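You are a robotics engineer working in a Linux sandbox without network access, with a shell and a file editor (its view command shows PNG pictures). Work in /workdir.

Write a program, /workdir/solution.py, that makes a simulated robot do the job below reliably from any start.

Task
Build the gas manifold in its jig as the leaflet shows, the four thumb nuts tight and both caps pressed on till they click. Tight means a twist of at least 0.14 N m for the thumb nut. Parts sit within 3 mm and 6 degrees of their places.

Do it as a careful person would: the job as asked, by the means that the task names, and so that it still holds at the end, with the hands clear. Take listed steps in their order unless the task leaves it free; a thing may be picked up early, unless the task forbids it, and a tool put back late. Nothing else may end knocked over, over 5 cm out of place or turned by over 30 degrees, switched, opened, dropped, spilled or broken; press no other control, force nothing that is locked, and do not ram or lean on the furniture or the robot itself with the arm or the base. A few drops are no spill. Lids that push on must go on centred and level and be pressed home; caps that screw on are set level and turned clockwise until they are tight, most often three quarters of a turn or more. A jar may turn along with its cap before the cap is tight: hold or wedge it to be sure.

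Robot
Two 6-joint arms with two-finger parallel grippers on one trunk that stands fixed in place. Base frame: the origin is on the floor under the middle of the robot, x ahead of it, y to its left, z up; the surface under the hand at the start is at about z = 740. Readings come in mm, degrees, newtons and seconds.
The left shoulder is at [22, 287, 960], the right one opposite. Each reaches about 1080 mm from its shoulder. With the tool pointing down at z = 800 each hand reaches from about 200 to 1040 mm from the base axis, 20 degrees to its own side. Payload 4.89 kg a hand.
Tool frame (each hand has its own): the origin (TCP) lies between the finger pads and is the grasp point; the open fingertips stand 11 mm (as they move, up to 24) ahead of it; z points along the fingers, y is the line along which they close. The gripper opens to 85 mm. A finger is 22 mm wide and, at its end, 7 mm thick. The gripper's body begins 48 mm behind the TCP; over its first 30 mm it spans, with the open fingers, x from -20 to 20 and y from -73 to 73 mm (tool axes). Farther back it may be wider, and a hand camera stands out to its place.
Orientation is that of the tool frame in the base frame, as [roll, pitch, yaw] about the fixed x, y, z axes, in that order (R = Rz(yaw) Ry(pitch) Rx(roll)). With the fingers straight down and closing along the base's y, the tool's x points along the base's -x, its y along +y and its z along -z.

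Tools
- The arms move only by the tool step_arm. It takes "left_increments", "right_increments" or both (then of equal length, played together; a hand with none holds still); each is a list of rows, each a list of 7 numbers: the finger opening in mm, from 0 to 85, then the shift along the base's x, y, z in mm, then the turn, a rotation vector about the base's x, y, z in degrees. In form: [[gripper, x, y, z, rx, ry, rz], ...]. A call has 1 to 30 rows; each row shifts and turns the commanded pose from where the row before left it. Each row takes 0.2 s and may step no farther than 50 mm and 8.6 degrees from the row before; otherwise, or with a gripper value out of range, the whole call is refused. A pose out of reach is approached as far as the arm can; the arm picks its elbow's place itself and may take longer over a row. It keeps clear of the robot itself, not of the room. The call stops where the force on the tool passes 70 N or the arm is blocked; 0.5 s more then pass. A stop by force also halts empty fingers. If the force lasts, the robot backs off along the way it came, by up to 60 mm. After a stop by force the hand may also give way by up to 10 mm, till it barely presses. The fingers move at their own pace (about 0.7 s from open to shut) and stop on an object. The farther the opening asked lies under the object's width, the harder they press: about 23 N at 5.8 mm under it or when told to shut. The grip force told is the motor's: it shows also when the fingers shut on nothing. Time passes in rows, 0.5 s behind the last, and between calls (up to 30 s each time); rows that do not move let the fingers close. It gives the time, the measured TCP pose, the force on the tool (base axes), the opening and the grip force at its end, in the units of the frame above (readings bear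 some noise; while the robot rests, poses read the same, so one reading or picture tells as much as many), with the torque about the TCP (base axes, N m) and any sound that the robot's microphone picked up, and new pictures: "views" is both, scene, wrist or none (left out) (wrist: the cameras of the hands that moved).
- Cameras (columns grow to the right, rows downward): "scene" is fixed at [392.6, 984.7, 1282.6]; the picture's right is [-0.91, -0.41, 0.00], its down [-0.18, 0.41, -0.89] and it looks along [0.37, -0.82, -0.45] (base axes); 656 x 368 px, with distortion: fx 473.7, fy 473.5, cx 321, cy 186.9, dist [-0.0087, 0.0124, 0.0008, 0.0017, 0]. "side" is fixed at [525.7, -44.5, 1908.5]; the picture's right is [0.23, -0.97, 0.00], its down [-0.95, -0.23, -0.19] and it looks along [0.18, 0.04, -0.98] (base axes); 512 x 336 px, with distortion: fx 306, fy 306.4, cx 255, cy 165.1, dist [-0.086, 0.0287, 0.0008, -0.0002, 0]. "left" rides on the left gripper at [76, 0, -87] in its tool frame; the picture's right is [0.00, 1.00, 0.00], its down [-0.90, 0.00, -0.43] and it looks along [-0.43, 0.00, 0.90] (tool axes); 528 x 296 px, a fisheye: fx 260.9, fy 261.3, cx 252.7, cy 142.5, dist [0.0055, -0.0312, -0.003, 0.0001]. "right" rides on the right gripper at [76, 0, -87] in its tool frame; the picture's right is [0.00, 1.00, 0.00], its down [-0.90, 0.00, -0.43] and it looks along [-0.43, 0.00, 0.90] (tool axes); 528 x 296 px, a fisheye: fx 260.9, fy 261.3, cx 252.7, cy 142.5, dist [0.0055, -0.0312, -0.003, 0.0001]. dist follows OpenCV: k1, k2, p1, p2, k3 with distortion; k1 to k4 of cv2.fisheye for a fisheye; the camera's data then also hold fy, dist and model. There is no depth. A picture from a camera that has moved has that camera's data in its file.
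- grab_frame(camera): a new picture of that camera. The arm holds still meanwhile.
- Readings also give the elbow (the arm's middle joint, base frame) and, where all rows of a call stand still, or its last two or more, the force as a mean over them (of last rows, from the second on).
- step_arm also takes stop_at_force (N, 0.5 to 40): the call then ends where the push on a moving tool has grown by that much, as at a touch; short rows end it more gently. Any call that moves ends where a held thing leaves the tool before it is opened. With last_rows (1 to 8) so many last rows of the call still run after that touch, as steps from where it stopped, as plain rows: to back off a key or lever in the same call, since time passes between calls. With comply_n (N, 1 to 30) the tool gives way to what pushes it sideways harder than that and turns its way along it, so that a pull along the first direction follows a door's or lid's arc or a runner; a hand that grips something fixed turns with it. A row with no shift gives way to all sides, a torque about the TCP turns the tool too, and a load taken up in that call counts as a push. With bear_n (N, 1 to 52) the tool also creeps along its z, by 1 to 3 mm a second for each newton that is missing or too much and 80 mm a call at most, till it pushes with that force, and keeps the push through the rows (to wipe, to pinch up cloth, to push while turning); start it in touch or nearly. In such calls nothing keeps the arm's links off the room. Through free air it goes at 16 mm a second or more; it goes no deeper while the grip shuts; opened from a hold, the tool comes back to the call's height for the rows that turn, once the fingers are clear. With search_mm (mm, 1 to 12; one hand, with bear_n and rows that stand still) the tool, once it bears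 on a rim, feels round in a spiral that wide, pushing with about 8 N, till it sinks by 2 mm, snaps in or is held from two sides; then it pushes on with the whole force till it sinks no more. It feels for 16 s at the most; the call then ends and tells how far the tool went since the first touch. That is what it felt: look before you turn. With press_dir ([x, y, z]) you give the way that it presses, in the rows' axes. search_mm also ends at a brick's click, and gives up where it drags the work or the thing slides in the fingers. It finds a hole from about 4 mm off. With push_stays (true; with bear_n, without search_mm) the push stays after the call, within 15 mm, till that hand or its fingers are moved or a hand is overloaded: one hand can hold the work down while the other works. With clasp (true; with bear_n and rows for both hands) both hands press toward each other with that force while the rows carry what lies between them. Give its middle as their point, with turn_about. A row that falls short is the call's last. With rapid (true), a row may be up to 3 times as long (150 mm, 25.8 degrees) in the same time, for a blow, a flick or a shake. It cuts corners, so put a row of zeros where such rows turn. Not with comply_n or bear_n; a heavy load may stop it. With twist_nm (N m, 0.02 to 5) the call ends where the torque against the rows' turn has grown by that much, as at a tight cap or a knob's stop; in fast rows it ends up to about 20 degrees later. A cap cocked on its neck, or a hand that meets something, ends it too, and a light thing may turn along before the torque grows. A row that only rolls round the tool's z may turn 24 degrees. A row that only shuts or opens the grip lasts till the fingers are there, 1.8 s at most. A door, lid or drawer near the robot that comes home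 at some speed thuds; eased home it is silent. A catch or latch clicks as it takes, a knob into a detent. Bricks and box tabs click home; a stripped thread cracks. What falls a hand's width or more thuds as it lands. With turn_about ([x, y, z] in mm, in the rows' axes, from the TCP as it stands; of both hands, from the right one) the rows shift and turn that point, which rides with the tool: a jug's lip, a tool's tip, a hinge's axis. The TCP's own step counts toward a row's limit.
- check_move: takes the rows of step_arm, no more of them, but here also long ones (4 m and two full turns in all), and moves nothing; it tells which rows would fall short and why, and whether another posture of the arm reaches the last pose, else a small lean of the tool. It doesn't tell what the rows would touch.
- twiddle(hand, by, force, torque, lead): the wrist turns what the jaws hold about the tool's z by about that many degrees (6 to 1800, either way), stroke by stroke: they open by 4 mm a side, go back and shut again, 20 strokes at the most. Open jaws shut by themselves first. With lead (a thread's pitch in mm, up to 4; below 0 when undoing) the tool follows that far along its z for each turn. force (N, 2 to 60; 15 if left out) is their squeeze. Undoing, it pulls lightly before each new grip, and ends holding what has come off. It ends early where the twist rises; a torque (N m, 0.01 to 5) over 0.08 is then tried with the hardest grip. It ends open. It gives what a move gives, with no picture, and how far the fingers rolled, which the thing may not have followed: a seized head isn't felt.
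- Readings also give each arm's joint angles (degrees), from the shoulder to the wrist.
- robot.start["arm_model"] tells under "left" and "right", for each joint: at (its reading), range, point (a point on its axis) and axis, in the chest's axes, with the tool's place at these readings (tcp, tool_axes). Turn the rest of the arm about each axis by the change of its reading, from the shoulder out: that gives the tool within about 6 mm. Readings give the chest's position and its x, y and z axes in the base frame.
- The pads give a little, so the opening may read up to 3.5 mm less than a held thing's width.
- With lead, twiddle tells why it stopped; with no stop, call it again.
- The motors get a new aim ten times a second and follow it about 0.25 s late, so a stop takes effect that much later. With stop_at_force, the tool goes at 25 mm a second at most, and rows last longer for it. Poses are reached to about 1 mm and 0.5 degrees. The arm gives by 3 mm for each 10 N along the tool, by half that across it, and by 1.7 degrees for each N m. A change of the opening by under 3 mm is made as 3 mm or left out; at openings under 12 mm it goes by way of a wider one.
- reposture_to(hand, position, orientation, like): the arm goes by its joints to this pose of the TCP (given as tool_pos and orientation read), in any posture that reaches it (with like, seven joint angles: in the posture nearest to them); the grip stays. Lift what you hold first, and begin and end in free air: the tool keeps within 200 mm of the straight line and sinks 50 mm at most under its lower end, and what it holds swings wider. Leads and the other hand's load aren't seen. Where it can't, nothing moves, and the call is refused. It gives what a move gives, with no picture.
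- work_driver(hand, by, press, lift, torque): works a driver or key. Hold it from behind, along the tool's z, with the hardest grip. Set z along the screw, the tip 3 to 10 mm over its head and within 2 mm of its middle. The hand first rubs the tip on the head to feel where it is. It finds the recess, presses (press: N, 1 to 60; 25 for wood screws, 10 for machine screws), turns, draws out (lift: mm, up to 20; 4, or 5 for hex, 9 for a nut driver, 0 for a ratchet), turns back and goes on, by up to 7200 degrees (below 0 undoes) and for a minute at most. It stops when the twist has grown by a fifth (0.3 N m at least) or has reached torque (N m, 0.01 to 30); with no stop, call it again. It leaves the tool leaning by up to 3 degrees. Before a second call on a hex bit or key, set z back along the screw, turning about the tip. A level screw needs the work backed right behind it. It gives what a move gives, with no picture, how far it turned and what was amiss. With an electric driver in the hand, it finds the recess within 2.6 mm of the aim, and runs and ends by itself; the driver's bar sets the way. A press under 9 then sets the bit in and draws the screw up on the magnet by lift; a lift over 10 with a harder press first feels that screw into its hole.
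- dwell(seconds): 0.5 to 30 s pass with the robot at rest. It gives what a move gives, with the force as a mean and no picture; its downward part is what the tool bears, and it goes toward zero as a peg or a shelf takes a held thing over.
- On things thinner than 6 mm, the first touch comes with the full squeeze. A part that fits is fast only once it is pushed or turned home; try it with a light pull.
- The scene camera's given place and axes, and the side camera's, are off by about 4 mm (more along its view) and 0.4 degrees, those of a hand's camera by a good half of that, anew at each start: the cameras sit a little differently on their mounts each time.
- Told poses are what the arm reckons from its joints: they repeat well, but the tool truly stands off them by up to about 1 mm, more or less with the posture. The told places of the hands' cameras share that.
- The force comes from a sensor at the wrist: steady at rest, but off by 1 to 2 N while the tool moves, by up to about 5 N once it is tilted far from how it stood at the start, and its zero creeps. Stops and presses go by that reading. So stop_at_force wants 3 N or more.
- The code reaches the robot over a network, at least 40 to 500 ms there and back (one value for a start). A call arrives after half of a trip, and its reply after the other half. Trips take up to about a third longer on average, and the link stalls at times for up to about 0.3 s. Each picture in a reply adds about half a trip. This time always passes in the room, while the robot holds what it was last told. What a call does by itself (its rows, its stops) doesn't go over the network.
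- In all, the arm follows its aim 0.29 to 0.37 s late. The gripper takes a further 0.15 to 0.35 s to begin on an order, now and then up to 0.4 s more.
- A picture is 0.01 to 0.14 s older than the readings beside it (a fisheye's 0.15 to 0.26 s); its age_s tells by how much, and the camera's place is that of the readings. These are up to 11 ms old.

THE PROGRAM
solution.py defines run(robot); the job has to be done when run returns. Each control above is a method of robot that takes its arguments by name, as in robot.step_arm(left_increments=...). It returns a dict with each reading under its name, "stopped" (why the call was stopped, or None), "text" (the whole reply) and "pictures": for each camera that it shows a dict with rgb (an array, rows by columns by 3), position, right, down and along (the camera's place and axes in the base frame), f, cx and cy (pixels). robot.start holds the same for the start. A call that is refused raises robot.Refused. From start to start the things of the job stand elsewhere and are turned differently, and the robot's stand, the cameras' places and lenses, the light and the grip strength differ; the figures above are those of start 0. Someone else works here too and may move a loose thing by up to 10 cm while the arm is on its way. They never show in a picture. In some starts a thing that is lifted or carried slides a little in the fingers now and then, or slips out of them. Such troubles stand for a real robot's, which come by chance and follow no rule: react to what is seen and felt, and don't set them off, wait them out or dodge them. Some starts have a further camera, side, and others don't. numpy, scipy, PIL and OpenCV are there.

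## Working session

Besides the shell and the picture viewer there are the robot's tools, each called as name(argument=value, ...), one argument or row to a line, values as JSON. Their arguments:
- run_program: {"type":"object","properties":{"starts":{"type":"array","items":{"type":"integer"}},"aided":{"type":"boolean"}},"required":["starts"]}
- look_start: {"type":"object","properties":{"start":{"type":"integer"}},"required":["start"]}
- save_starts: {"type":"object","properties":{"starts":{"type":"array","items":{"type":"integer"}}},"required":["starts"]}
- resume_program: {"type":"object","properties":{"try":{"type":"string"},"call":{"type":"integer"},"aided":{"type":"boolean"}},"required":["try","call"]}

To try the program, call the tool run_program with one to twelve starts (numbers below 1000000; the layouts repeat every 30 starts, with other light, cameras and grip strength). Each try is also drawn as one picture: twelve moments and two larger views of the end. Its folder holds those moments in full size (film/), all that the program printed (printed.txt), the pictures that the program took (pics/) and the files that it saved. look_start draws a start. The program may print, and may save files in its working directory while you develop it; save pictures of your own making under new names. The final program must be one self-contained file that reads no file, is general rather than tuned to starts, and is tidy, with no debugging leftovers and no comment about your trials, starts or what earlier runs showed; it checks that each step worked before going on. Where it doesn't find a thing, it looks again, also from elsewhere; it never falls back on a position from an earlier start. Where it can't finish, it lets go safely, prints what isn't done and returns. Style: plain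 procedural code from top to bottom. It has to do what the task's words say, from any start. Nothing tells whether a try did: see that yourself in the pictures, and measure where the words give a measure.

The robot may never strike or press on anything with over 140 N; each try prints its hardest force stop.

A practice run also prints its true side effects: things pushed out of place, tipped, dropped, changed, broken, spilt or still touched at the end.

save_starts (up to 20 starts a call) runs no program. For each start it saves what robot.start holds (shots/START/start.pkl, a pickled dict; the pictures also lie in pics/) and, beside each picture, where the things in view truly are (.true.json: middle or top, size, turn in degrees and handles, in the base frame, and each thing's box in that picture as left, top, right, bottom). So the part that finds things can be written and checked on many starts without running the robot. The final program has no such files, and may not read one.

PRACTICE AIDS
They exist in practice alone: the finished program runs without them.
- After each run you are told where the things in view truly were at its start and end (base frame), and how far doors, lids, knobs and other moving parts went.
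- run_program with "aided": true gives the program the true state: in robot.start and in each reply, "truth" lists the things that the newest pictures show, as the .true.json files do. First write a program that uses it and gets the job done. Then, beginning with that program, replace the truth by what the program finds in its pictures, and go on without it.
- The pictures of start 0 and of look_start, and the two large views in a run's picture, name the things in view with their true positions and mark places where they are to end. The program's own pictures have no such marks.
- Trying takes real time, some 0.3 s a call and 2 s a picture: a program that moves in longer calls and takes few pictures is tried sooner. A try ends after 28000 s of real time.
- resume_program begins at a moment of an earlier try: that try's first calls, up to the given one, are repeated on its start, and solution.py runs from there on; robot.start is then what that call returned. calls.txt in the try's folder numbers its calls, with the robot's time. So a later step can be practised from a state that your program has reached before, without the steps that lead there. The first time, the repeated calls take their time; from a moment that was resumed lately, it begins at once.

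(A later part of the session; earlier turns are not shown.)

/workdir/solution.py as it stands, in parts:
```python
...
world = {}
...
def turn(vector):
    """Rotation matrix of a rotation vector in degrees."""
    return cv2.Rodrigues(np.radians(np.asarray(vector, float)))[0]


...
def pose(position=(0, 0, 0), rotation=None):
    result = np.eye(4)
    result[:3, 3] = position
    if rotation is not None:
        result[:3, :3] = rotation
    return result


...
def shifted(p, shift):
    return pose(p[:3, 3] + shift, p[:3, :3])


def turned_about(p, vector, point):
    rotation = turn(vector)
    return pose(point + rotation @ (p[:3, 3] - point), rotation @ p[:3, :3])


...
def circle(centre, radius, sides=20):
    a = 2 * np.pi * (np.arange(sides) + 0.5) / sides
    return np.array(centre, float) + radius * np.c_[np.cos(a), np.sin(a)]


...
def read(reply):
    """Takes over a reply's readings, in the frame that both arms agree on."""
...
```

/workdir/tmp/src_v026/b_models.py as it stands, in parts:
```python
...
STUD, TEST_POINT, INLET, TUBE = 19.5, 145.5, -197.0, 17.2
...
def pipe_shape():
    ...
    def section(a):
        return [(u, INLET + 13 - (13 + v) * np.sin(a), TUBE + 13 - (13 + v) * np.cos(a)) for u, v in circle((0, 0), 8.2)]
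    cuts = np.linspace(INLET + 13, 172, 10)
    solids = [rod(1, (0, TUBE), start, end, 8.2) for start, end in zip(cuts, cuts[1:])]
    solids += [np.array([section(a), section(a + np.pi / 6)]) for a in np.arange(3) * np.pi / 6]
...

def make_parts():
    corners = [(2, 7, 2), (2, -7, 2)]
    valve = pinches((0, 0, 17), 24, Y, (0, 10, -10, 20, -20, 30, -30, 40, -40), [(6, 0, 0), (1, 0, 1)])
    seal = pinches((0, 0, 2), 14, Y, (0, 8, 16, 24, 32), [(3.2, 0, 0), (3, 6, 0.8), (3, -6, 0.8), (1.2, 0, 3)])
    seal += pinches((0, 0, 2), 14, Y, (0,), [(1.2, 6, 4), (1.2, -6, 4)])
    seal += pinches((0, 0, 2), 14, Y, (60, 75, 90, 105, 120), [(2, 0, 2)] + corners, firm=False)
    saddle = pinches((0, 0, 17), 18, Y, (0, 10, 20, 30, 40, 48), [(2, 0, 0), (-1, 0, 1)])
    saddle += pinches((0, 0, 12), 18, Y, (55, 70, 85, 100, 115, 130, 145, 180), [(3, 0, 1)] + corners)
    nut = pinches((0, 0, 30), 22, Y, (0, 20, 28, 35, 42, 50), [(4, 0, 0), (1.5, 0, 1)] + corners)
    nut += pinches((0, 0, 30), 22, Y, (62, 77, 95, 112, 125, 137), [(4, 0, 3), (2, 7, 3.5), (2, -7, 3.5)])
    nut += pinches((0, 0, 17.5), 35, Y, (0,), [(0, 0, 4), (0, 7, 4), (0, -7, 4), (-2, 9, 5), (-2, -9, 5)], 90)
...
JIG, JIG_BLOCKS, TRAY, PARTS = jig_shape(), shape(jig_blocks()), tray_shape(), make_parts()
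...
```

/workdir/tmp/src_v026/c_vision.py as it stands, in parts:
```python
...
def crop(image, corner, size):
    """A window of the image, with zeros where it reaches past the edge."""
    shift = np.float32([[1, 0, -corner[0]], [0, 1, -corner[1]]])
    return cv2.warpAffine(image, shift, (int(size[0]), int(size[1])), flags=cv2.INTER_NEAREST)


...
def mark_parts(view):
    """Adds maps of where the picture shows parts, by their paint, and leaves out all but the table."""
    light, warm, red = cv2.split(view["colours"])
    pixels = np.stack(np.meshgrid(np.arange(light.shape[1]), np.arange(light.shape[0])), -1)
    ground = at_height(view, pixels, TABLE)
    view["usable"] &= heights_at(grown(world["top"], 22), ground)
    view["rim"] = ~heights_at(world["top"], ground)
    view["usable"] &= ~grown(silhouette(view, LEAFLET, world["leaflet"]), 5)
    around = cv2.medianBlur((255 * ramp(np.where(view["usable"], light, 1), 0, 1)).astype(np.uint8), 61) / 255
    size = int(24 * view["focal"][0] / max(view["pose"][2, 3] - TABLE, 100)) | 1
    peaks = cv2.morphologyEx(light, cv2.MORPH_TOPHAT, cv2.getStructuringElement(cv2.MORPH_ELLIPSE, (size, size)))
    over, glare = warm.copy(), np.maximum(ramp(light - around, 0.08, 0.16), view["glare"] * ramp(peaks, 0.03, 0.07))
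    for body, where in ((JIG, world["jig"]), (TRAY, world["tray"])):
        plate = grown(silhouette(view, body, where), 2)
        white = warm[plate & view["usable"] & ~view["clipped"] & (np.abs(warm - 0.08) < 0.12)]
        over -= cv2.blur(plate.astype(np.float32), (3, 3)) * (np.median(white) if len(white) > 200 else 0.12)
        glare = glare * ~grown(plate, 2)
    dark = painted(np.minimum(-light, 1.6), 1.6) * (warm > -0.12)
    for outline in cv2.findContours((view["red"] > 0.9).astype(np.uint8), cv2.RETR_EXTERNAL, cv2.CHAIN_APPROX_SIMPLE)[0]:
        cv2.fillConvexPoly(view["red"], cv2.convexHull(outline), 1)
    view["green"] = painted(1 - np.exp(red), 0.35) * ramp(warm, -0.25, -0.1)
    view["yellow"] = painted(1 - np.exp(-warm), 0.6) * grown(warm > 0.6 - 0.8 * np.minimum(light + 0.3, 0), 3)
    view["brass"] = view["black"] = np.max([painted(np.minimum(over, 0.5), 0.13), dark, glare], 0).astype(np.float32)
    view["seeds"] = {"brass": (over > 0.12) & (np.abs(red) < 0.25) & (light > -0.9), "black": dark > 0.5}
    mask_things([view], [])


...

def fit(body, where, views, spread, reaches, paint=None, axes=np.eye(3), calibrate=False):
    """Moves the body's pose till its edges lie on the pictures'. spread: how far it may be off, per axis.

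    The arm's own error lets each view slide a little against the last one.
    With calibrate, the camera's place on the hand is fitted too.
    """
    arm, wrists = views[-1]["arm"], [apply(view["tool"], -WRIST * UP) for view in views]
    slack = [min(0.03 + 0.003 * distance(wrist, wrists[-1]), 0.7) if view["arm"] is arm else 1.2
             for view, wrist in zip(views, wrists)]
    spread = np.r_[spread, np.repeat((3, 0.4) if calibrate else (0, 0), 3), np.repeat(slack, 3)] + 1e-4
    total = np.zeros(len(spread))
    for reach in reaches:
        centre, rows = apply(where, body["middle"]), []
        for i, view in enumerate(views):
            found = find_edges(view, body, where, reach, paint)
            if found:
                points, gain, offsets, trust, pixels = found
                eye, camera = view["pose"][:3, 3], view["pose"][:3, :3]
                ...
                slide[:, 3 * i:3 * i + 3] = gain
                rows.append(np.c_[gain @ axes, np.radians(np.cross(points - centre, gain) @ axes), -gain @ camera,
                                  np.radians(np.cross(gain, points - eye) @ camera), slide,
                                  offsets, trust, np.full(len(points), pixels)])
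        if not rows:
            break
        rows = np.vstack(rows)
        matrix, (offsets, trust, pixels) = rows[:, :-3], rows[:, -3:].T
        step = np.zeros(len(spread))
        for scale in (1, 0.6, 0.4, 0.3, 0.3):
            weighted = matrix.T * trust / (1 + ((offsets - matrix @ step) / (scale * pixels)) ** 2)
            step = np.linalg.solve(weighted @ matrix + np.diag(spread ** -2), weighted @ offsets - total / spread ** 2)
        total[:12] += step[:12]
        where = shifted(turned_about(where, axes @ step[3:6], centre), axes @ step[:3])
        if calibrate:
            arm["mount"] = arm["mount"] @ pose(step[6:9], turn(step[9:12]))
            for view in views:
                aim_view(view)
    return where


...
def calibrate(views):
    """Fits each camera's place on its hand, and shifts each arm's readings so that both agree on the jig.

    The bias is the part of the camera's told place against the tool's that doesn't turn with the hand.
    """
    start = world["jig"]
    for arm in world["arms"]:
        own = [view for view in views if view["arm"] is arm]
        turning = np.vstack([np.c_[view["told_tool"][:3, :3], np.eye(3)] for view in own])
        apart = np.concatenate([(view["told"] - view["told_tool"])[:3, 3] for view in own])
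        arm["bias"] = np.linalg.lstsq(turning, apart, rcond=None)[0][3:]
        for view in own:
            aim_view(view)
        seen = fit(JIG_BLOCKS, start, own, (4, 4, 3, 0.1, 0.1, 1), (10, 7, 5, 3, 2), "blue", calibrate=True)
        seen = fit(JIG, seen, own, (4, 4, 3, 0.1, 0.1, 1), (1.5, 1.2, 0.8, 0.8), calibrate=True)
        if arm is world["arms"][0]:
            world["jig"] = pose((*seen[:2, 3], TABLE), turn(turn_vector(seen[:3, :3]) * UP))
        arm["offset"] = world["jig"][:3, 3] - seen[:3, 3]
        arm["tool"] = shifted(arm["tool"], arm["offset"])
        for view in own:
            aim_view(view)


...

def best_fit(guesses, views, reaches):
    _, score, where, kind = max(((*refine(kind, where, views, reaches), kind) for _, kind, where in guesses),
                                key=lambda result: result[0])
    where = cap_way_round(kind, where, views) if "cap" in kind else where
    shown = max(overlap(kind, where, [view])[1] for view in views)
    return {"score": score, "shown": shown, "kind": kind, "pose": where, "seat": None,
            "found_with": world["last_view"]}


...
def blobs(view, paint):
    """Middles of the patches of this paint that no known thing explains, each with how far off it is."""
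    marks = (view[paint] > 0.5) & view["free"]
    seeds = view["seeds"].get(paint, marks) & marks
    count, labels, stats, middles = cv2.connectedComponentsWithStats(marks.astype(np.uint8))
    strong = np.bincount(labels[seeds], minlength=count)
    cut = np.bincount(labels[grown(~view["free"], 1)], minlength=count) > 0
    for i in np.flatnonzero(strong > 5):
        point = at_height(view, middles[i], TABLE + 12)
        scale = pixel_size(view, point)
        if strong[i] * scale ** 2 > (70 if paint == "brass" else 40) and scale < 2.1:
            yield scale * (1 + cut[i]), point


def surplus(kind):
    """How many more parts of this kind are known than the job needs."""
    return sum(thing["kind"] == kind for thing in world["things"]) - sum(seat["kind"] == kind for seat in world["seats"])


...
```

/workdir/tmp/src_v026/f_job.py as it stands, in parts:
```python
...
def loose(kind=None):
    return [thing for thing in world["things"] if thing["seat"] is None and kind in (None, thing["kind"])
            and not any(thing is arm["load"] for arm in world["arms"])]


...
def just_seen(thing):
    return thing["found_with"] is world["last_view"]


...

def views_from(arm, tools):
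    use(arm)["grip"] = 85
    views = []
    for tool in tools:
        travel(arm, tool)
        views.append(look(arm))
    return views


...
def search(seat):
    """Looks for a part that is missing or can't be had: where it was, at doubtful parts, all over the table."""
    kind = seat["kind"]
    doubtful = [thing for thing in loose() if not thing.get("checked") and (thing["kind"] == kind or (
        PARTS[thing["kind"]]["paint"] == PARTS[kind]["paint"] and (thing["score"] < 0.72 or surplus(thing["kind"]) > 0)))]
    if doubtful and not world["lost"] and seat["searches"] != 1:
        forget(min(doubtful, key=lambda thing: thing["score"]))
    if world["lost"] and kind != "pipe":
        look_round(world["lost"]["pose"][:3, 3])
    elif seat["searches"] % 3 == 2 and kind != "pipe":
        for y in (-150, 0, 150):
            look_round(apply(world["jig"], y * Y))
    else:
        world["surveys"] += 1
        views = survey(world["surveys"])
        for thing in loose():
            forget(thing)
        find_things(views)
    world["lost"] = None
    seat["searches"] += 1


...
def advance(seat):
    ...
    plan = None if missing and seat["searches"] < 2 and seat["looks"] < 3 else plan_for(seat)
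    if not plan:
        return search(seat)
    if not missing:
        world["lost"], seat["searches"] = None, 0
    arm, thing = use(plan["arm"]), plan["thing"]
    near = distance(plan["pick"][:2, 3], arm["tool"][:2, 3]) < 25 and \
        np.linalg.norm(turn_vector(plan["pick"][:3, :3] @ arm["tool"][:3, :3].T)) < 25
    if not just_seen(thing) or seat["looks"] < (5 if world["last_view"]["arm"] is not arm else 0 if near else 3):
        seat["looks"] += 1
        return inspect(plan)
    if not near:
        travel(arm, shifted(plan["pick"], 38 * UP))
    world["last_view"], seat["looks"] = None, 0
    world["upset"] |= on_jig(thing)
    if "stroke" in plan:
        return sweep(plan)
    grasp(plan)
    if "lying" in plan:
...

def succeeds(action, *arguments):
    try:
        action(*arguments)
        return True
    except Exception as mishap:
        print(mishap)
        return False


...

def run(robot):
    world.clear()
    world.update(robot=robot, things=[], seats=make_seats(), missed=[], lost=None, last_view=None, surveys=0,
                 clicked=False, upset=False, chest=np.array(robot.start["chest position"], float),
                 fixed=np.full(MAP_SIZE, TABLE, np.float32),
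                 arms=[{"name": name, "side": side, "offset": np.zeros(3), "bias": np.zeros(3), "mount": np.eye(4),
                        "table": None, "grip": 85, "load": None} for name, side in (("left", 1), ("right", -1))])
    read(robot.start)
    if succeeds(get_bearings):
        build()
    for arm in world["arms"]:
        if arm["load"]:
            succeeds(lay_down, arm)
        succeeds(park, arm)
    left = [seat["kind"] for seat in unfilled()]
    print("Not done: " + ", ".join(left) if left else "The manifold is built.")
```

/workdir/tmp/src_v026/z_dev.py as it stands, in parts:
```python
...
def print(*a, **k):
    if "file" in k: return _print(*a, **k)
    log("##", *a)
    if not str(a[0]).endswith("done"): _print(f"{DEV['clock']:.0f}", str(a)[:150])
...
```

```bash
cd /workdir && cp -r src tmp/src_v026b && python - <<'EOF'
import re
def sub(path, old, new, count=1):
    s = open(path).read()
    assert s.count(old) >= 1, (path, old)
    if count == 1:
        assert s.count(old) == 1, (path, old, s.count(old))
    open(path, "w").write(s.replace(old, new))

sub("src/b_models.py",
"""        return [(u, INLET + 13 - (13 + v) * np.sin(a), TUBE + 13 - (13 + v) * np.cos(a)) for u, v in circle((0, 0), 8.2)]
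""",
"""        return [(u, INLET + 13 - (13 + v) * np.sin(a), TUBE + 13 - (13 + v) * np.cos(a))
                for u, v in circle((0, 0), 8.2)]
""")
sub("src/b_models.py", """def make_parts():
""", '''def make_parts():
    """For each kind of part: its shape and paint, the ways that it may lie and the grips that hold it."""
''')
sub("src/c_vision.py",
"""    for outline in cv2.findContours((view["red"] > 0.9).astype(np.uint8), cv2.RETR_EXTERNAL, cv2.CHAIN_APPROX_SIMPLE)[0]:
""",
"""    rings, _ = cv2.findContours((view["red"] > 0.9).astype(np.uint8), cv2.RETR_EXTERNAL, cv2.CHAIN_APPROX_SIMPLE)
    for outline in rings:
""")
sub("src/c_vision.py",
"""    return sum(thing["kind"] == kind for thing in world["things"]) - sum(seat["kind"] == kind for seat in world["seats"])
""",
"""    known, needed = (sum(item["kind"] == kind for item in world[name]) for name in ("things", "seats"))
    return known - needed
""")
sub("src/c_vision.py", "axes=np.eye(3), calibrate=False):", "axes=np.eye(3), with_mount=False):")
sub("src/c_vision.py", "    With calibrate, the camera's place on the hand is fitted too.", "    If with_mount is set, the camera's place on the hand is fitted too.")
sub("src/c_vision.py", "(3, 0.4) if calibrate else", "(3, 0.4) if with_mount else")
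sub("src/c_vision.py",
"""        step = np.zeros(len(spread))
        for scale in (1, 0.6, 0.4, 0.3, 0.3):
            weighted = matrix.T * trust / (1 + ((offsets - matrix @ step) / (scale * pixels)) ** 2)
            step = np.linalg.solve(weighted @ matrix + np.diag(spread ** -2), weighted @ offsets - total / spread ** 2)
        total[:12] += step[:12]
        where = shifted(turned_about(where, axes @ step[3:6], centre), axes @ step[:3])
        if calibrate:
            arm["mount"] = arm["mount"] @ pose(step[6:9], turn(step[9:12]))
""",
"""        delta = np.zeros(len(spread))
        for scale in (1, 0.6, 0.4, 0.3, 0.3):
            weighted = matrix.T * trust / (1 + ((offsets - matrix @ delta) / (scale * pixels)) ** 2)
            delta = np.linalg.solve(weighted @ matrix + np.diag(spread ** -2), weighted @ offsets - total / spread ** 2)
        total[:12] += delta[:12]
        where = shifted(turned_about(where, axes @ delta[3:6], centre), axes @ delta[:3])
        if with_mount:
            arm["mount"] = arm["mount"] @ pose(delta[6:9], turn(delta[9:12]))
""")
sub("src/c_vision.py", "calibrate=True", "with_mount=True", 2)
sub("src/c_vision.py", "count, labels, stats, middles =", "count, labels, _, middles =")
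sub("src/c_vision.py", """def best_fit(guesses, views, reaches):
""", '''def best_fit(guesses, views, reaches):
    """The thing that the best of these guesses makes, once each is refined."""
''')
sub("src/f_job.py",
"""    kind = seat["kind"]
    doubtful = [thing for thing in loose() if not thing.get("checked") and (thing["kind"] == kind or (
        PARTS[thing["kind"]]["paint"] == PARTS[kind]["paint"] and (thing["score"] < 0.72 or surplus(thing["kind"]) > 0)))]
""",
"""    kind = seat["kind"]
    alike = [thing for thing in loose() if PARTS[thing["kind"]]["paint"] == PARTS[kind]["paint"]]
    doubtful = [thing for thing in alike if not thing.get("checked") and
                (thing["kind"] == kind or thing["score"] < 0.72 or surplus(thing["kind"]) > 0)]
""")
sub("src/f_job.py",
"""    if not just_seen(thing) or seat["looks"] < (5 if world["last_view"]["arm"] is not arm else 0 if near else 3):
        seat["looks"] += 1
""",
"""    other_arm = just_seen(thing) and world["last_view"]["arm"] is not arm
    if not just_seen(thing) or (other_arm and seat["looks"] < 5) or (not near and seat["looks"] < 3):
        seat["looks"] += 1
""")
sub("src/f_job.py", """def views_from(arm, tools):
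""", '''def views_from(arm, tools):
    """A picture from each of these tool poses."""
''')
sub("src/f_job.py", """def succeeds(action, *arguments):
""", '''def succeeds(action, *arguments):
    """Tries an action, and prints what went wrong with it, if anything."""
''')
sub("src/f_job.py", """def run(robot):
""", '''def run(robot):
    """Builds the manifold, leaves the hands empty and clear, and prints what isn't done."""
''')
EOF
./build.sh final; awk 'length>120{print FILENAME": "FNR}' solution.py; grep -n -B3 '^# ---' solution.py | head -60; grep -n "calibrate\b" src/z_dev.py tmp/*.py | head; python -m pyflakes solution.py 2>/dev/null; python -m pycodestyle --max-line-length=120 solution.py 2>/dev/null | head
```

```text
1880 solution.py
19-world = {}
20-
21-
22:# ---------------------------------------------------------------- poses
--
81-    return np.clip((value - low) / (high - low), 0, 1)
82-
83-
84:# ---------------------------------------------------------------- shapes
--
160-    return points[shown], outward[shown]
161-
162-
163:# ---------------------------------------------------------------- the things of the job
--
378-TWIST = grip_table([grip for a in (0, 1.5, 3) for grip in pinches((0, 0, 30), 22, Y, (a,), [(3.5, 0, a)])], 30)
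379-SWEEP = grip_table(finger_stands(), 360)
380-
381:# ---------------------------------------------------------------- pictures
--
654-    return np.mean(votes)
655-
656-
657:# ---------------------------------------------------------------- the table seen from above
--
774-    return True
775-
776-
777:# ---------------------------------------------------------------- finding parts
--
997-                things.append(thing)
998-                mask_things(views, things, paint)
999-
1000:# ---------------------------------------------------------------- moving the arms
--
1204-    return arm
1205-
1206-
1207:# ---------------------------------------------------------------- choosing grips
--
1435-    return use(plan["arm"]), plan["tool"]
1436-
1437-
1438:# ---------------------------------------------------------------- keeping track of the parts
--
1570-    return fit(JIG, world["jig"], [view], (1.5, 1.5, 0.4, 0, 0, 0.1), (3, 2, 1.2, 0.8))
1571-
1572-
1573:# ---------------------------------------------------------------- handling the parts
src/z_dev.py:61:wrap("calibrate", after=lambda r, v: log("jig", world["jig"][:3, 3], [(a["mount"][:3, 3], a["offset"]) for a in world["arms"]]))
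tmp/an1.py:6:    find_jig(V[:12]); calibrate(V); print(run,world['jig'][:3,3],turn_vector(world['jig'][:3,:3]),[(a['mount'][:3,3],turn_vector(a['mount'][:3,:3]),a['offset']) for a in world['arms']])
tmp/an2.py:4:find_jig(V[:12]); calibrate(V); map_table(V)
tmp/an3.py:4:find_jig(V[:12]); calibrate(V); map_table(V)
tmp/an4.py:7:    S,C,T=load(i); find_jig(S); calibrate(S+C)
tmp/cv.py:4:  find_jig(S); calibrate(S+C)
tmp/dbg.py:2:S,C,T=load(1); find_jig(S); calibrate(S+C); map_table(S+C)
tmp/kt.py:50:            S,C,T=load(i); find_jig(S); calibrate(S+C); map_table(S+C)
tmp/rp.py:44:    find_jig(V[:12]); calibrate(V); map_table(V)
tmp/st.py:22:        S,C,T=load(i); find_jig(S); calibrate(S+C); map_table(S+C); S=S+C
```

```bash
cd /workdir && head -c 200 src/c_vision.py | cat -A | head -3; tail -n 2 src/b_models.py | cat -A | cut -c1-60; echo >> src/b_models.py; echo >> src/c_vision.py; ./build.sh final; grep -n -B3 '^# --- *-* pictures\|moving the arms' solution.py | cut -c1-90; python - <<'EOF'
import ast, collections
src = open('/workdir/solution.py').read()
tree = ast.parse(src)
top = [n.name for n in tree.body if isinstance(n, ast.FunctionDef)]
names = collections.Counter(n.id for n in ast.walk(tree) if isinstance(n, ast.Name) and isinstance(n.ctx, ast.Load))
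print("unused functions", [f for f in top if not names[f]])
print("dupes", [f for f,c in collections.Counter(top).items() if c>1])
glob = [t.id for n in tree.body if isinstance(n, ast.Assign) for t in ast.walk(n) if isinstance(t, ast.Name) and isinstance(t.ctx, ast.Store)]
print("unused globals", [g for g in glob if not names[g]])
for f in tree.body:
    if isinstance(f, ast.FunctionDef):
        stores = {n.id for n in ast.walk(f) if isinstance(n, ast.Name) and isinstance(n.ctx, ast.Store)} | {a.arg for n in ast.walk(f) if isinstance(n, ast.arguments) for a in n.args}
        loads = {n.id for n in ast.walk(f) if isinstance(n, ast.Name) and isinstance(n.ctx, ast.Load)}
        un = [s for s in stores - loads if s != '_']
        sh = [s for s in stores if s in top]
        if un or sh: print(f.name, "unused", un, "shadows", sh)
EOF
```

```text
# ---------------------------------------------------------------- pictures$
$
def project(view, points):$
SWEEP = grip_table(finger_stands(), 360)$
$
1882 solution.py
379-SWEEP = grip_table(finger_stands(), 360)
380-
381-
382:# ---------------------------------------------------------------- pictures
--
999-                mask_things(views, things, paint)
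1000-
1001-
1002:# ---------------------------------------------------------------- moving the arms
unused functions ['run']
dupes []
unused globals []
```

```bash
cd /workdir/tmp && export OMP_NUM_THREADS=1 && time python kt.py 3 2>&1 | tail -5; nproc
```

```text
3 [805. 112.]
  {'inspect': 19, 'grasp': 19} sim 871 cpu 10 spare 12.6 roll 155
1
real	0m9.958s
user	0m9.118s
sys	0m0.840s
```

run_program(
  starts=[1001,1006,1013,1020],
  aided=false,
)

```text
start 1001: the program ran to its end; ended at 2209 s after 891 calls; force stops 0; side effects: none; picture: runs/027_start1001/film.png
truly, at the start (base frame, mm): manifold pipe middle [936.0, 68.0, 773.0], turned -91.0 degrees; stud valve middle [706.0, 289.0, 760.0], turned -95.0 degrees; pipe saddle middle [709.0, -315.0, 752.0], turned -44.0 degrees; stud valve middle [699.0, 380.0, 760.0], turned 158.0 degrees; pipe saddle middle [700.0, -454.0, 752.0], turned -36.0 degrees; stud valve middle [841.0, 260.0, 760.0], turned -84.0 degrees; pipe saddle middle [967.0, -330.0, 752.0], turned -123.0 degrees; stud valve middle [660.0, 170.0, 760.0], turned -18.0 degrees; pipe saddle middle [664.0, -147.0, 752.0], turned 177.0 degrees; thumb nut middle [893.0, -227.0, 757.0], turned -59.0 degrees; thumb nut middle [683.0, -22.0, 749.0], turned -157.0 degrees; thumb nut middle [811.0, -228.0, 757.0], turned -54.0 degrees; thumb nut middle [943.0, -230.0, 749.0], turned 69.0 degrees; inlet dust cap middle [920.0, 399.0, 749.0], turned 56.0 degrees; test point cap middle [799.0, 366.0, 748.0], turned -103.0 degrees
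truly, at the end (base frame, mm): manifold pipe middle [805.0, -1.0, 807.0], turned -90.0 degrees; stud valve middle [797.0, 125.0, 772.0], turned -89.0 degrees; pipe saddle middle [805.0, 50.0, 790.0], turned -89.0 degrees; stud valve middle [798.0, -100.0, 772.0], turned -89.0 degrees; spigot seal middle [805.0, 50.0, 780.0], turned -74.0 degrees; pipe saddle middle [804.0, -25.0, 790.0], turned -88.0 degrees; stud valve middle [798.0, 50.0, 772.0], turned -89.0 degrees; pipe saddle middle [805.0, -100.0, 790.0], turned -89.0 degrees; stud valve middle [797.0, -25.0, 772.0], turned -89.0 degrees; pipe saddle middle [805.0, 124.0, 790.0], turned -88.0 degrees; thumb nut middle [825.0, -100.0, 797.0], turned 0.0 degrees; thumb nut middle [824.0, 125.0, 797.0], turned 141.0 degrees; thumb nut middle [824.0, -25.0, 797.0], turned 105.0 degrees; thumb nut middle [825.0, 50.0, 797.0], turned 149.0 degrees; inlet dust cap middle [805.0, -185.0, 836.0], turned 25.0 degrees; test point cap middle [804.0, 157.0, 813.0], turned -122.0 degrees
valve at 112 mm: done
valve at 38 mm: done
valve at -38 mm: done
valve at -112 mm: done
seal at 112 mm: done
seal at 38 mm: done
seal at -38 mm: done
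seal at -112 mm: done
pipe at 0 mm: done
saddle at 112 mm: done
saddle at 38 mm: done
saddle at -38 mm: done
saddle at -112 mm: done
nut at 112 mm: done
nut at 38 mm: done
nut at -38 mm: done
nut at -112 mm: done
test point cap at 146 mm: done
inlet cap at -197 mm: done
The manifold is built.

start 1006: the program ran to its end; ended at 2226 s after 816 calls; force stops 0; side effects: none; picture: runs/027_start1006/film.png
truly, at the start (base frame, mm): manifold pipe middle [941.0, 93.0, 773.0], turned 102.0 degrees; stud valve middle [669.0, 369.0, 760.0], turned -70.0 degrees; spigot seal middle [814.0, -165.0, 764.0], turned -90.0 degrees; pipe saddle middle [677.0, 34.0, 752.0], turned 163.0 degrees; stud valve middle [645.0, 514.0, 760.0], turned -44.0 degrees; spigot seal middle [814.0, -205.0, 764.0], turned -90.0 degrees; pipe saddle middle [1001.0, -247.0, 752.0], turned -140.0 degrees; stud valve middle [726.0, 551.0, 760.0], turned 0.0 degrees; spigot seal middle [814.0, -245.0, 764.0], turned -90.0 degrees; pipe saddle middle [693.0, -105.0, 752.0], turned -129.0 degrees; stud valve middle [937.0, 390.0, 760.0], turned -62.0 degrees; spigot seal middle [814.0, -285.0, 764.0], turned -90.0 degrees; pipe saddle middle [737.0, -244.0, 752.0], turned -138.0 degrees; thumb nut middle [659.0, 106.0, 749.0], turned -149.0 degrees; thumb nut middle [810.0, -130.0, 749.0], turned -105.0 degrees; thumb nut middle [918.0, -161.0, 749.0], turned -168.0 degrees
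truly, at the end (base frame, mm): manifold pipe middle [805.0, 98.0, 807.0], turned -90.0 degrees; stud valve middle [797.0, 225.0, 772.0], turned -89.0 degrees; pipe saddle middle [805.0, 150.0, 790.0], turned -89.0 degrees; stud valve middle [797.0, 75.0, 772.0], turned -89.0 degrees; pipe saddle middle [805.0, 0.0, 790.0], turned -89.0 degrees; stud valve middle [797.0, 0.0, 772.0], turned -89.0 degrees; pipe saddle middle [804.0, 225.0, 790.0], turned -89.0 degrees; stud valve middle [797.0, 150.0, 772.0], turned -89.0 degrees; spigot seal middle [804.0, 150.0, 780.0], turned -54.0 degrees; pipe saddle middle [804.0, 74.0, 790.0], turned -89.0 degrees; thumb nut middle [824.0, 150.0, 797.0], turned 127.0 degrees; thumb nut middle [824.0, 0.0, 797.0], turned 171.0 degrees; thumb nut middle [824.0, 75.0, 797.0], turned 166.0 degrees; thumb nut middle [824.0, 225.0, 797.0], turned -167.0 degrees; inlet dust cap middle [805.0, -85.0, 836.0], turned -65.0 degrees; test point cap middle [805.0, 257.0, 813.0], turned 40.0 degrees
valve at 112 mm: done
valve at 38 mm: done
valve at -38 mm: done
valve at -112 mm: done
seal at 112 mm: done
seal at 38 mm: done
seal at -38 mm: done
seal at -112 mm: done
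pipe at 0 mm: done
saddle at 112 mm: done
saddle at 38 mm: done
saddle at -38 mm: done
saddle at -112 mm: done
nut at 112 mm: done
nut at 38 mm: done
nut at -38 mm: done
nut at -112 mm: done
test point cap at 146 mm: done
inlet cap at -197 mm: done
The manifold is built.

start 1013: the program ran to its end; ended at 2010 s after 840 calls; force stops 0; side effects: none; picture: runs/027_start1013/film.png
truly, at the start (base frame, mm): manifold pipe middle [917.0, -20.0, 773.0], turned -89.0 degrees; stud valve middle [734.0, 267.0, 760.0], turned -85.0 degrees; pipe saddle middle [691.0, 71.0, 752.0], turned -83.0 degrees; stud valve middle [851.0, 387.0, 760.0], turned 83.0 degrees; spigot seal middle [814.0, -305.0, 764.0], turned -90.0 degrees; pipe saddle middle [664.0, -90.0, 752.0], turned -138.0 degrees; stud valve middle [963.0, 468.0, 760.0], turned 117.0 degrees; pipe saddle middle [669.0, -178.0, 752.0], turned -132.0 degrees; stud valve middle [649.0, 366.0, 760.0], turned -179.0 degrees; spigot seal middle [814.0, -385.0, 764.0], turned -90.0 degrees; pipe saddle middle [670.0, -364.0, 752.0], turned -44.0 degrees; thumb nut middle [942.0, -256.0, 749.0], turned -84.0 degrees; thumb nut middle [686.0, -275.0, 749.0], turned -135.0 degrees; thumb nut middle [769.0, -442.0, 749.0], turned 90.0 degrees; thumb nut middle [1005.0, -334.0, 749.0], turned 38.0 degrees; inlet dust cap middle [796.0, 332.0, 749.0], turned 47.0 degrees
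truly, at the end (base frame, mm): manifold pipe middle [805.0, -2.0, 807.0], turned -90.0 degrees; stud valve middle [797.0, 125.0, 772.0], turned -89.0 degrees; spigot seal middle [805.0, 50.0, 780.0], turned -60.0 degrees; pipe saddle middle [804.0, -25.0, 790.0], turned -88.0 degrees; stud valve middle [797.0, -25.0, 772.0], turned -89.0 degrees; pipe saddle middle [804.0, 50.0, 790.0], turned -89.0 degrees; stud valve middle [797.0, -100.0, 772.0], turned -89.0 degrees; spigot seal middle [805.0, -25.0, 780.0], turned -110.0 degrees; pipe saddle middle [804.0, 124.0, 790.0], turned -89.0 degrees; stud valve middle [797.0, 50.0, 772.0], turned -89.0 degrees; pipe saddle middle [804.0, -100.0, 790.0], turned -88.0 degrees; thumb nut middle [824.0, -100.0, 797.0], turned -139.0 degrees; thumb nut middle [824.0, 125.0, 797.0], turned -153.0 degrees; thumb nut middle [824.0, 50.0, 797.0], turned -73.0 degrees; thumb nut middle [824.0, -25.0, 797.0], turned -73.0 degrees; inlet dust cap middle [805.0, -185.0, 836.0], turned 33.0 degrees
valve at 112 mm: done
valve at 38 mm: done
valve at -38 mm: done
valve at -112 mm: done
seal at 112 mm: done
seal at 38 mm: done
seal at -38 mm: done
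seal at -112 mm: done
pipe at 0 mm: done
saddle at 112 mm: done
saddle at 38 mm: done
saddle at -38 mm: done
saddle at -112 mm: done
nut at 112 mm: done
nut at 38 mm: done
nut at -38 mm: done
nut at -112 mm: done
test point cap at 146 mm: done
inlet cap at -197 mm: done
The manifold is built.

start 1020: the program ran to its end; ended at 2497 s after 889 calls; force stops 0; side effects: none; picture: runs/027_start1020/film.png
truly, at the start (base frame, mm): manifold pipe middle [915.0, 134.0, 773.0], turned -91.0 degrees; stud valve middle [890.0, 501.0, 760.0], turned 97.0 degrees; spigot seal middle [814.0, -165.0, 764.0], turned -90.0 degrees; pipe saddle middle [930.0, -370.0, 752.0], turned 107.0 degrees; stud valve middle [707.0, 381.0, 760.0], turned 149.0 degrees; pipe saddle middle [690.0, 65.0, 752.0], turned 52.0 degrees; stud valve middle [834.0, 422.0, 760.0], turned -132.0 degrees; pipe saddle middle [948.0, -194.0, 752.0], turned 95.0 degrees; stud valve middle [889.0, 575.0, 760.0], turned 101.0 degrees; spigot seal middle [814.0, -285.0, 764.0], turned -90.0 degrees; pipe saddle middle [683.0, -322.0, 752.0], turned 62.0 degrees; thumb nut middle [1024.0, -151.0, 749.0], turned -48.0 degrees; thumb nut middle [1019.0, -24.0, 749.0], turned -29.0 degrees; thumb nut middle [661.0, -45.0, 749.0], turned 167.0 degrees; thumb nut middle [967.0, -264.0, 749.0], turned 38.0 degrees; inlet dust cap middle [686.0, 171.0, 749.0], turned 4.0 degrees
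truly, at the end (base frame, mm): manifold pipe middle [805.0, 98.0, 807.0], turned -90.0 degrees; stud valve middle [797.0, 75.0, 772.0], turned -89.0 degrees; pipe saddle middle [805.0, 75.0, 790.0], turned 92.0 degrees; stud valve middle [797.0, 150.0, 772.0], turned -89.0 degrees; pipe saddle middle [805.0, 224.0, 790.0], turned 91.0 degrees; stud valve middle [797.0, 225.0, 772.0], turned -89.0 degrees; pipe saddle middle [805.0, 149.0, 790.0], turned 91.0 degrees; stud valve middle [797.0, 0.0, 772.0], turned -89.0 degrees; pipe saddle middle [805.0, 0.0, 790.0], turned -89.0 degrees; thumb nut middle [824.0, 150.0, 797.0], turned -154.0 degrees; thumb nut middle [824.0, 75.0, 797.0], turned -139.0 degrees; thumb nut middle [824.0, 225.0, 797.0], turned 114.0 degrees; thumb nut middle [824.0, 0.0, 797.0], turned 120.0 degrees; inlet dust cap middle [805.0, -85.0, 836.0], turned -12.0 degrees; test point cap middle [805.0, 257.0, 813.0], turned -153.0 degrees
valve at 112 mm: done
valve at 38 mm: done
valve at -38 mm: done
valve at -112 mm: done
seal at 112 mm: done
seal at 38 mm: done
seal at -38 mm: done
seal at -112 mm: done
pipe at 0 mm: done
saddle at 112 mm: done
saddle at 38 mm: done
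saddle at -38 mm: done
the saddle slipped out of the fingers
saddle at -112 mm: done
the nut slipped out of the fingers
the nut slipped out of the fingers
nut at 112 mm: done
nut at 38 mm: done
nut at -38 mm: done
nut at -112 mm: done
test point cap at 146 mm: done
inlet cap at -197 mm: done
The manifold is built.
```

```bash
cd /workdir && cat src/[a-f]_*.py | cmp - solution.py && echo "solution.py is the clean build" && ls runs/027_start1013 runs/027_start1013/film && ls runs/027_start1013/pics | tail -6
```

```text
solution.py is the clean build
runs/027_start1013:
calls.txt
film
film.png
pics
printed.txt
solution.py

runs/027_start1013/film:
00_0s.png
01_41s.png
02_127s.png
03_180s.png
04_293s.png
05_408s.png
06_628s.png
07_882s.png
08_1099s.png
09_1332s.png
10_1733s.png
11_2010s.png
871_left.json
871_left.png
884_left.json
884_left.png
895_right.json
895_right.png
```

View /workdir/runs/027_start1013/film.png

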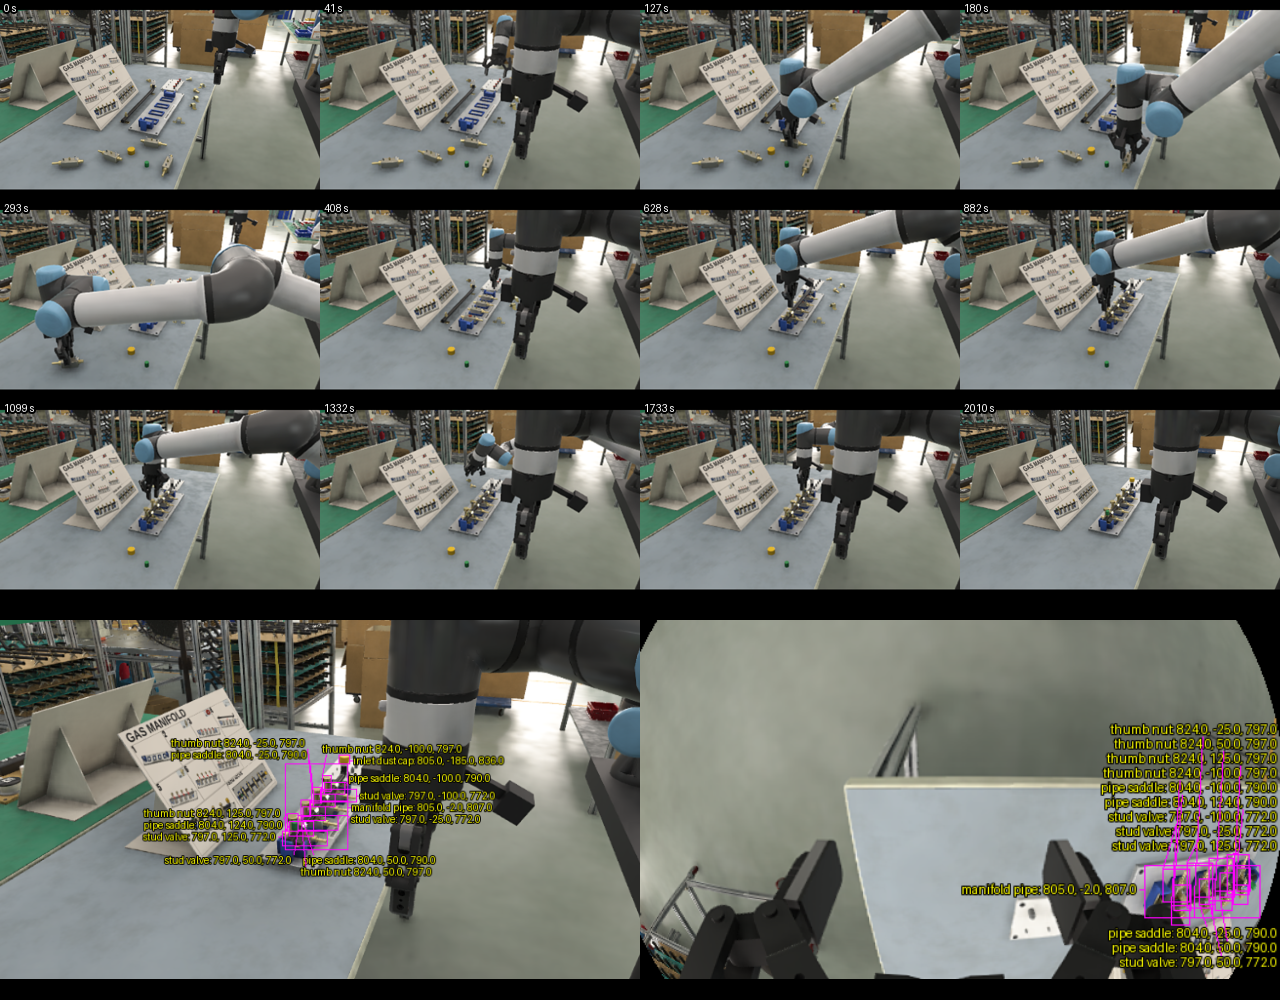

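```bash
cd /workdir && cat > tmp/endview.py <<'EOF'
import sys, glob, os, re, numpy as np
from PIL import Image, ImageDraw
runs = sys.argv[1:]
rows = []
for r in runs:
    pics = sorted(glob.glob(f"/workdir/runs/{r}/pics/*.png"), key=lambda p: int(os.path.basename(p).split("_")[0]))[-2:]
    last = sorted(glob.glob(f"/workdir/runs/{r}/film/*.png"))[-1]
    ims = [Image.open(p).convert("RGB") for p in pics]
    f = Image.open(last).convert("RGB")
    w, h = f.size
    f = f.crop((int(w*.3), int(h*.2), int(w*.7), int(h*.8))).resize((350, 296), Image.LANCZOS)
    row = Image.new("RGB", (528*2+350, 296))
    for i, im in enumerate(ims + [f]):
        row.paste(im, (528*i, 0))
    ImageDraw.Draw(row).text((4, 4), r, fill=(255, 255, 0))
    rows.append(np.array(row))
Image.fromarray(np.vstack(rows)).save("/workdir/tmp/endview.png")
EOF
python tmp/endview.py 027_start1001 027_start1006 027_start1013 027_start1020; tail -n 12 runs/027_start1013/calls.txt | cut -c1-220; for r in runs/027_*; do echo $r; grep -c twiddle $r/calls.txt; grep -i -c "snap\|click" $r/calls.txt; done
```

```text
829 1986.1 s step_arm
830 1988.0 s step_arm
831 1993.0 s step_arm
832 1996.6 s step_arm
833 1997.9 s step_arm
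834 1998.0 s grab_frame
835 1999.3 s step_arm
836 2000.4 s step_arm
837 2002.9 s step_arm
838 2004.2 s step_arm
839 2006.0 s step_arm
840 2009.5 s step_arm
runs/027_start1001
20
0
runs/027_start1006
20
0
runs/027_start1013
20
0
runs/027_start1020
20
0
```

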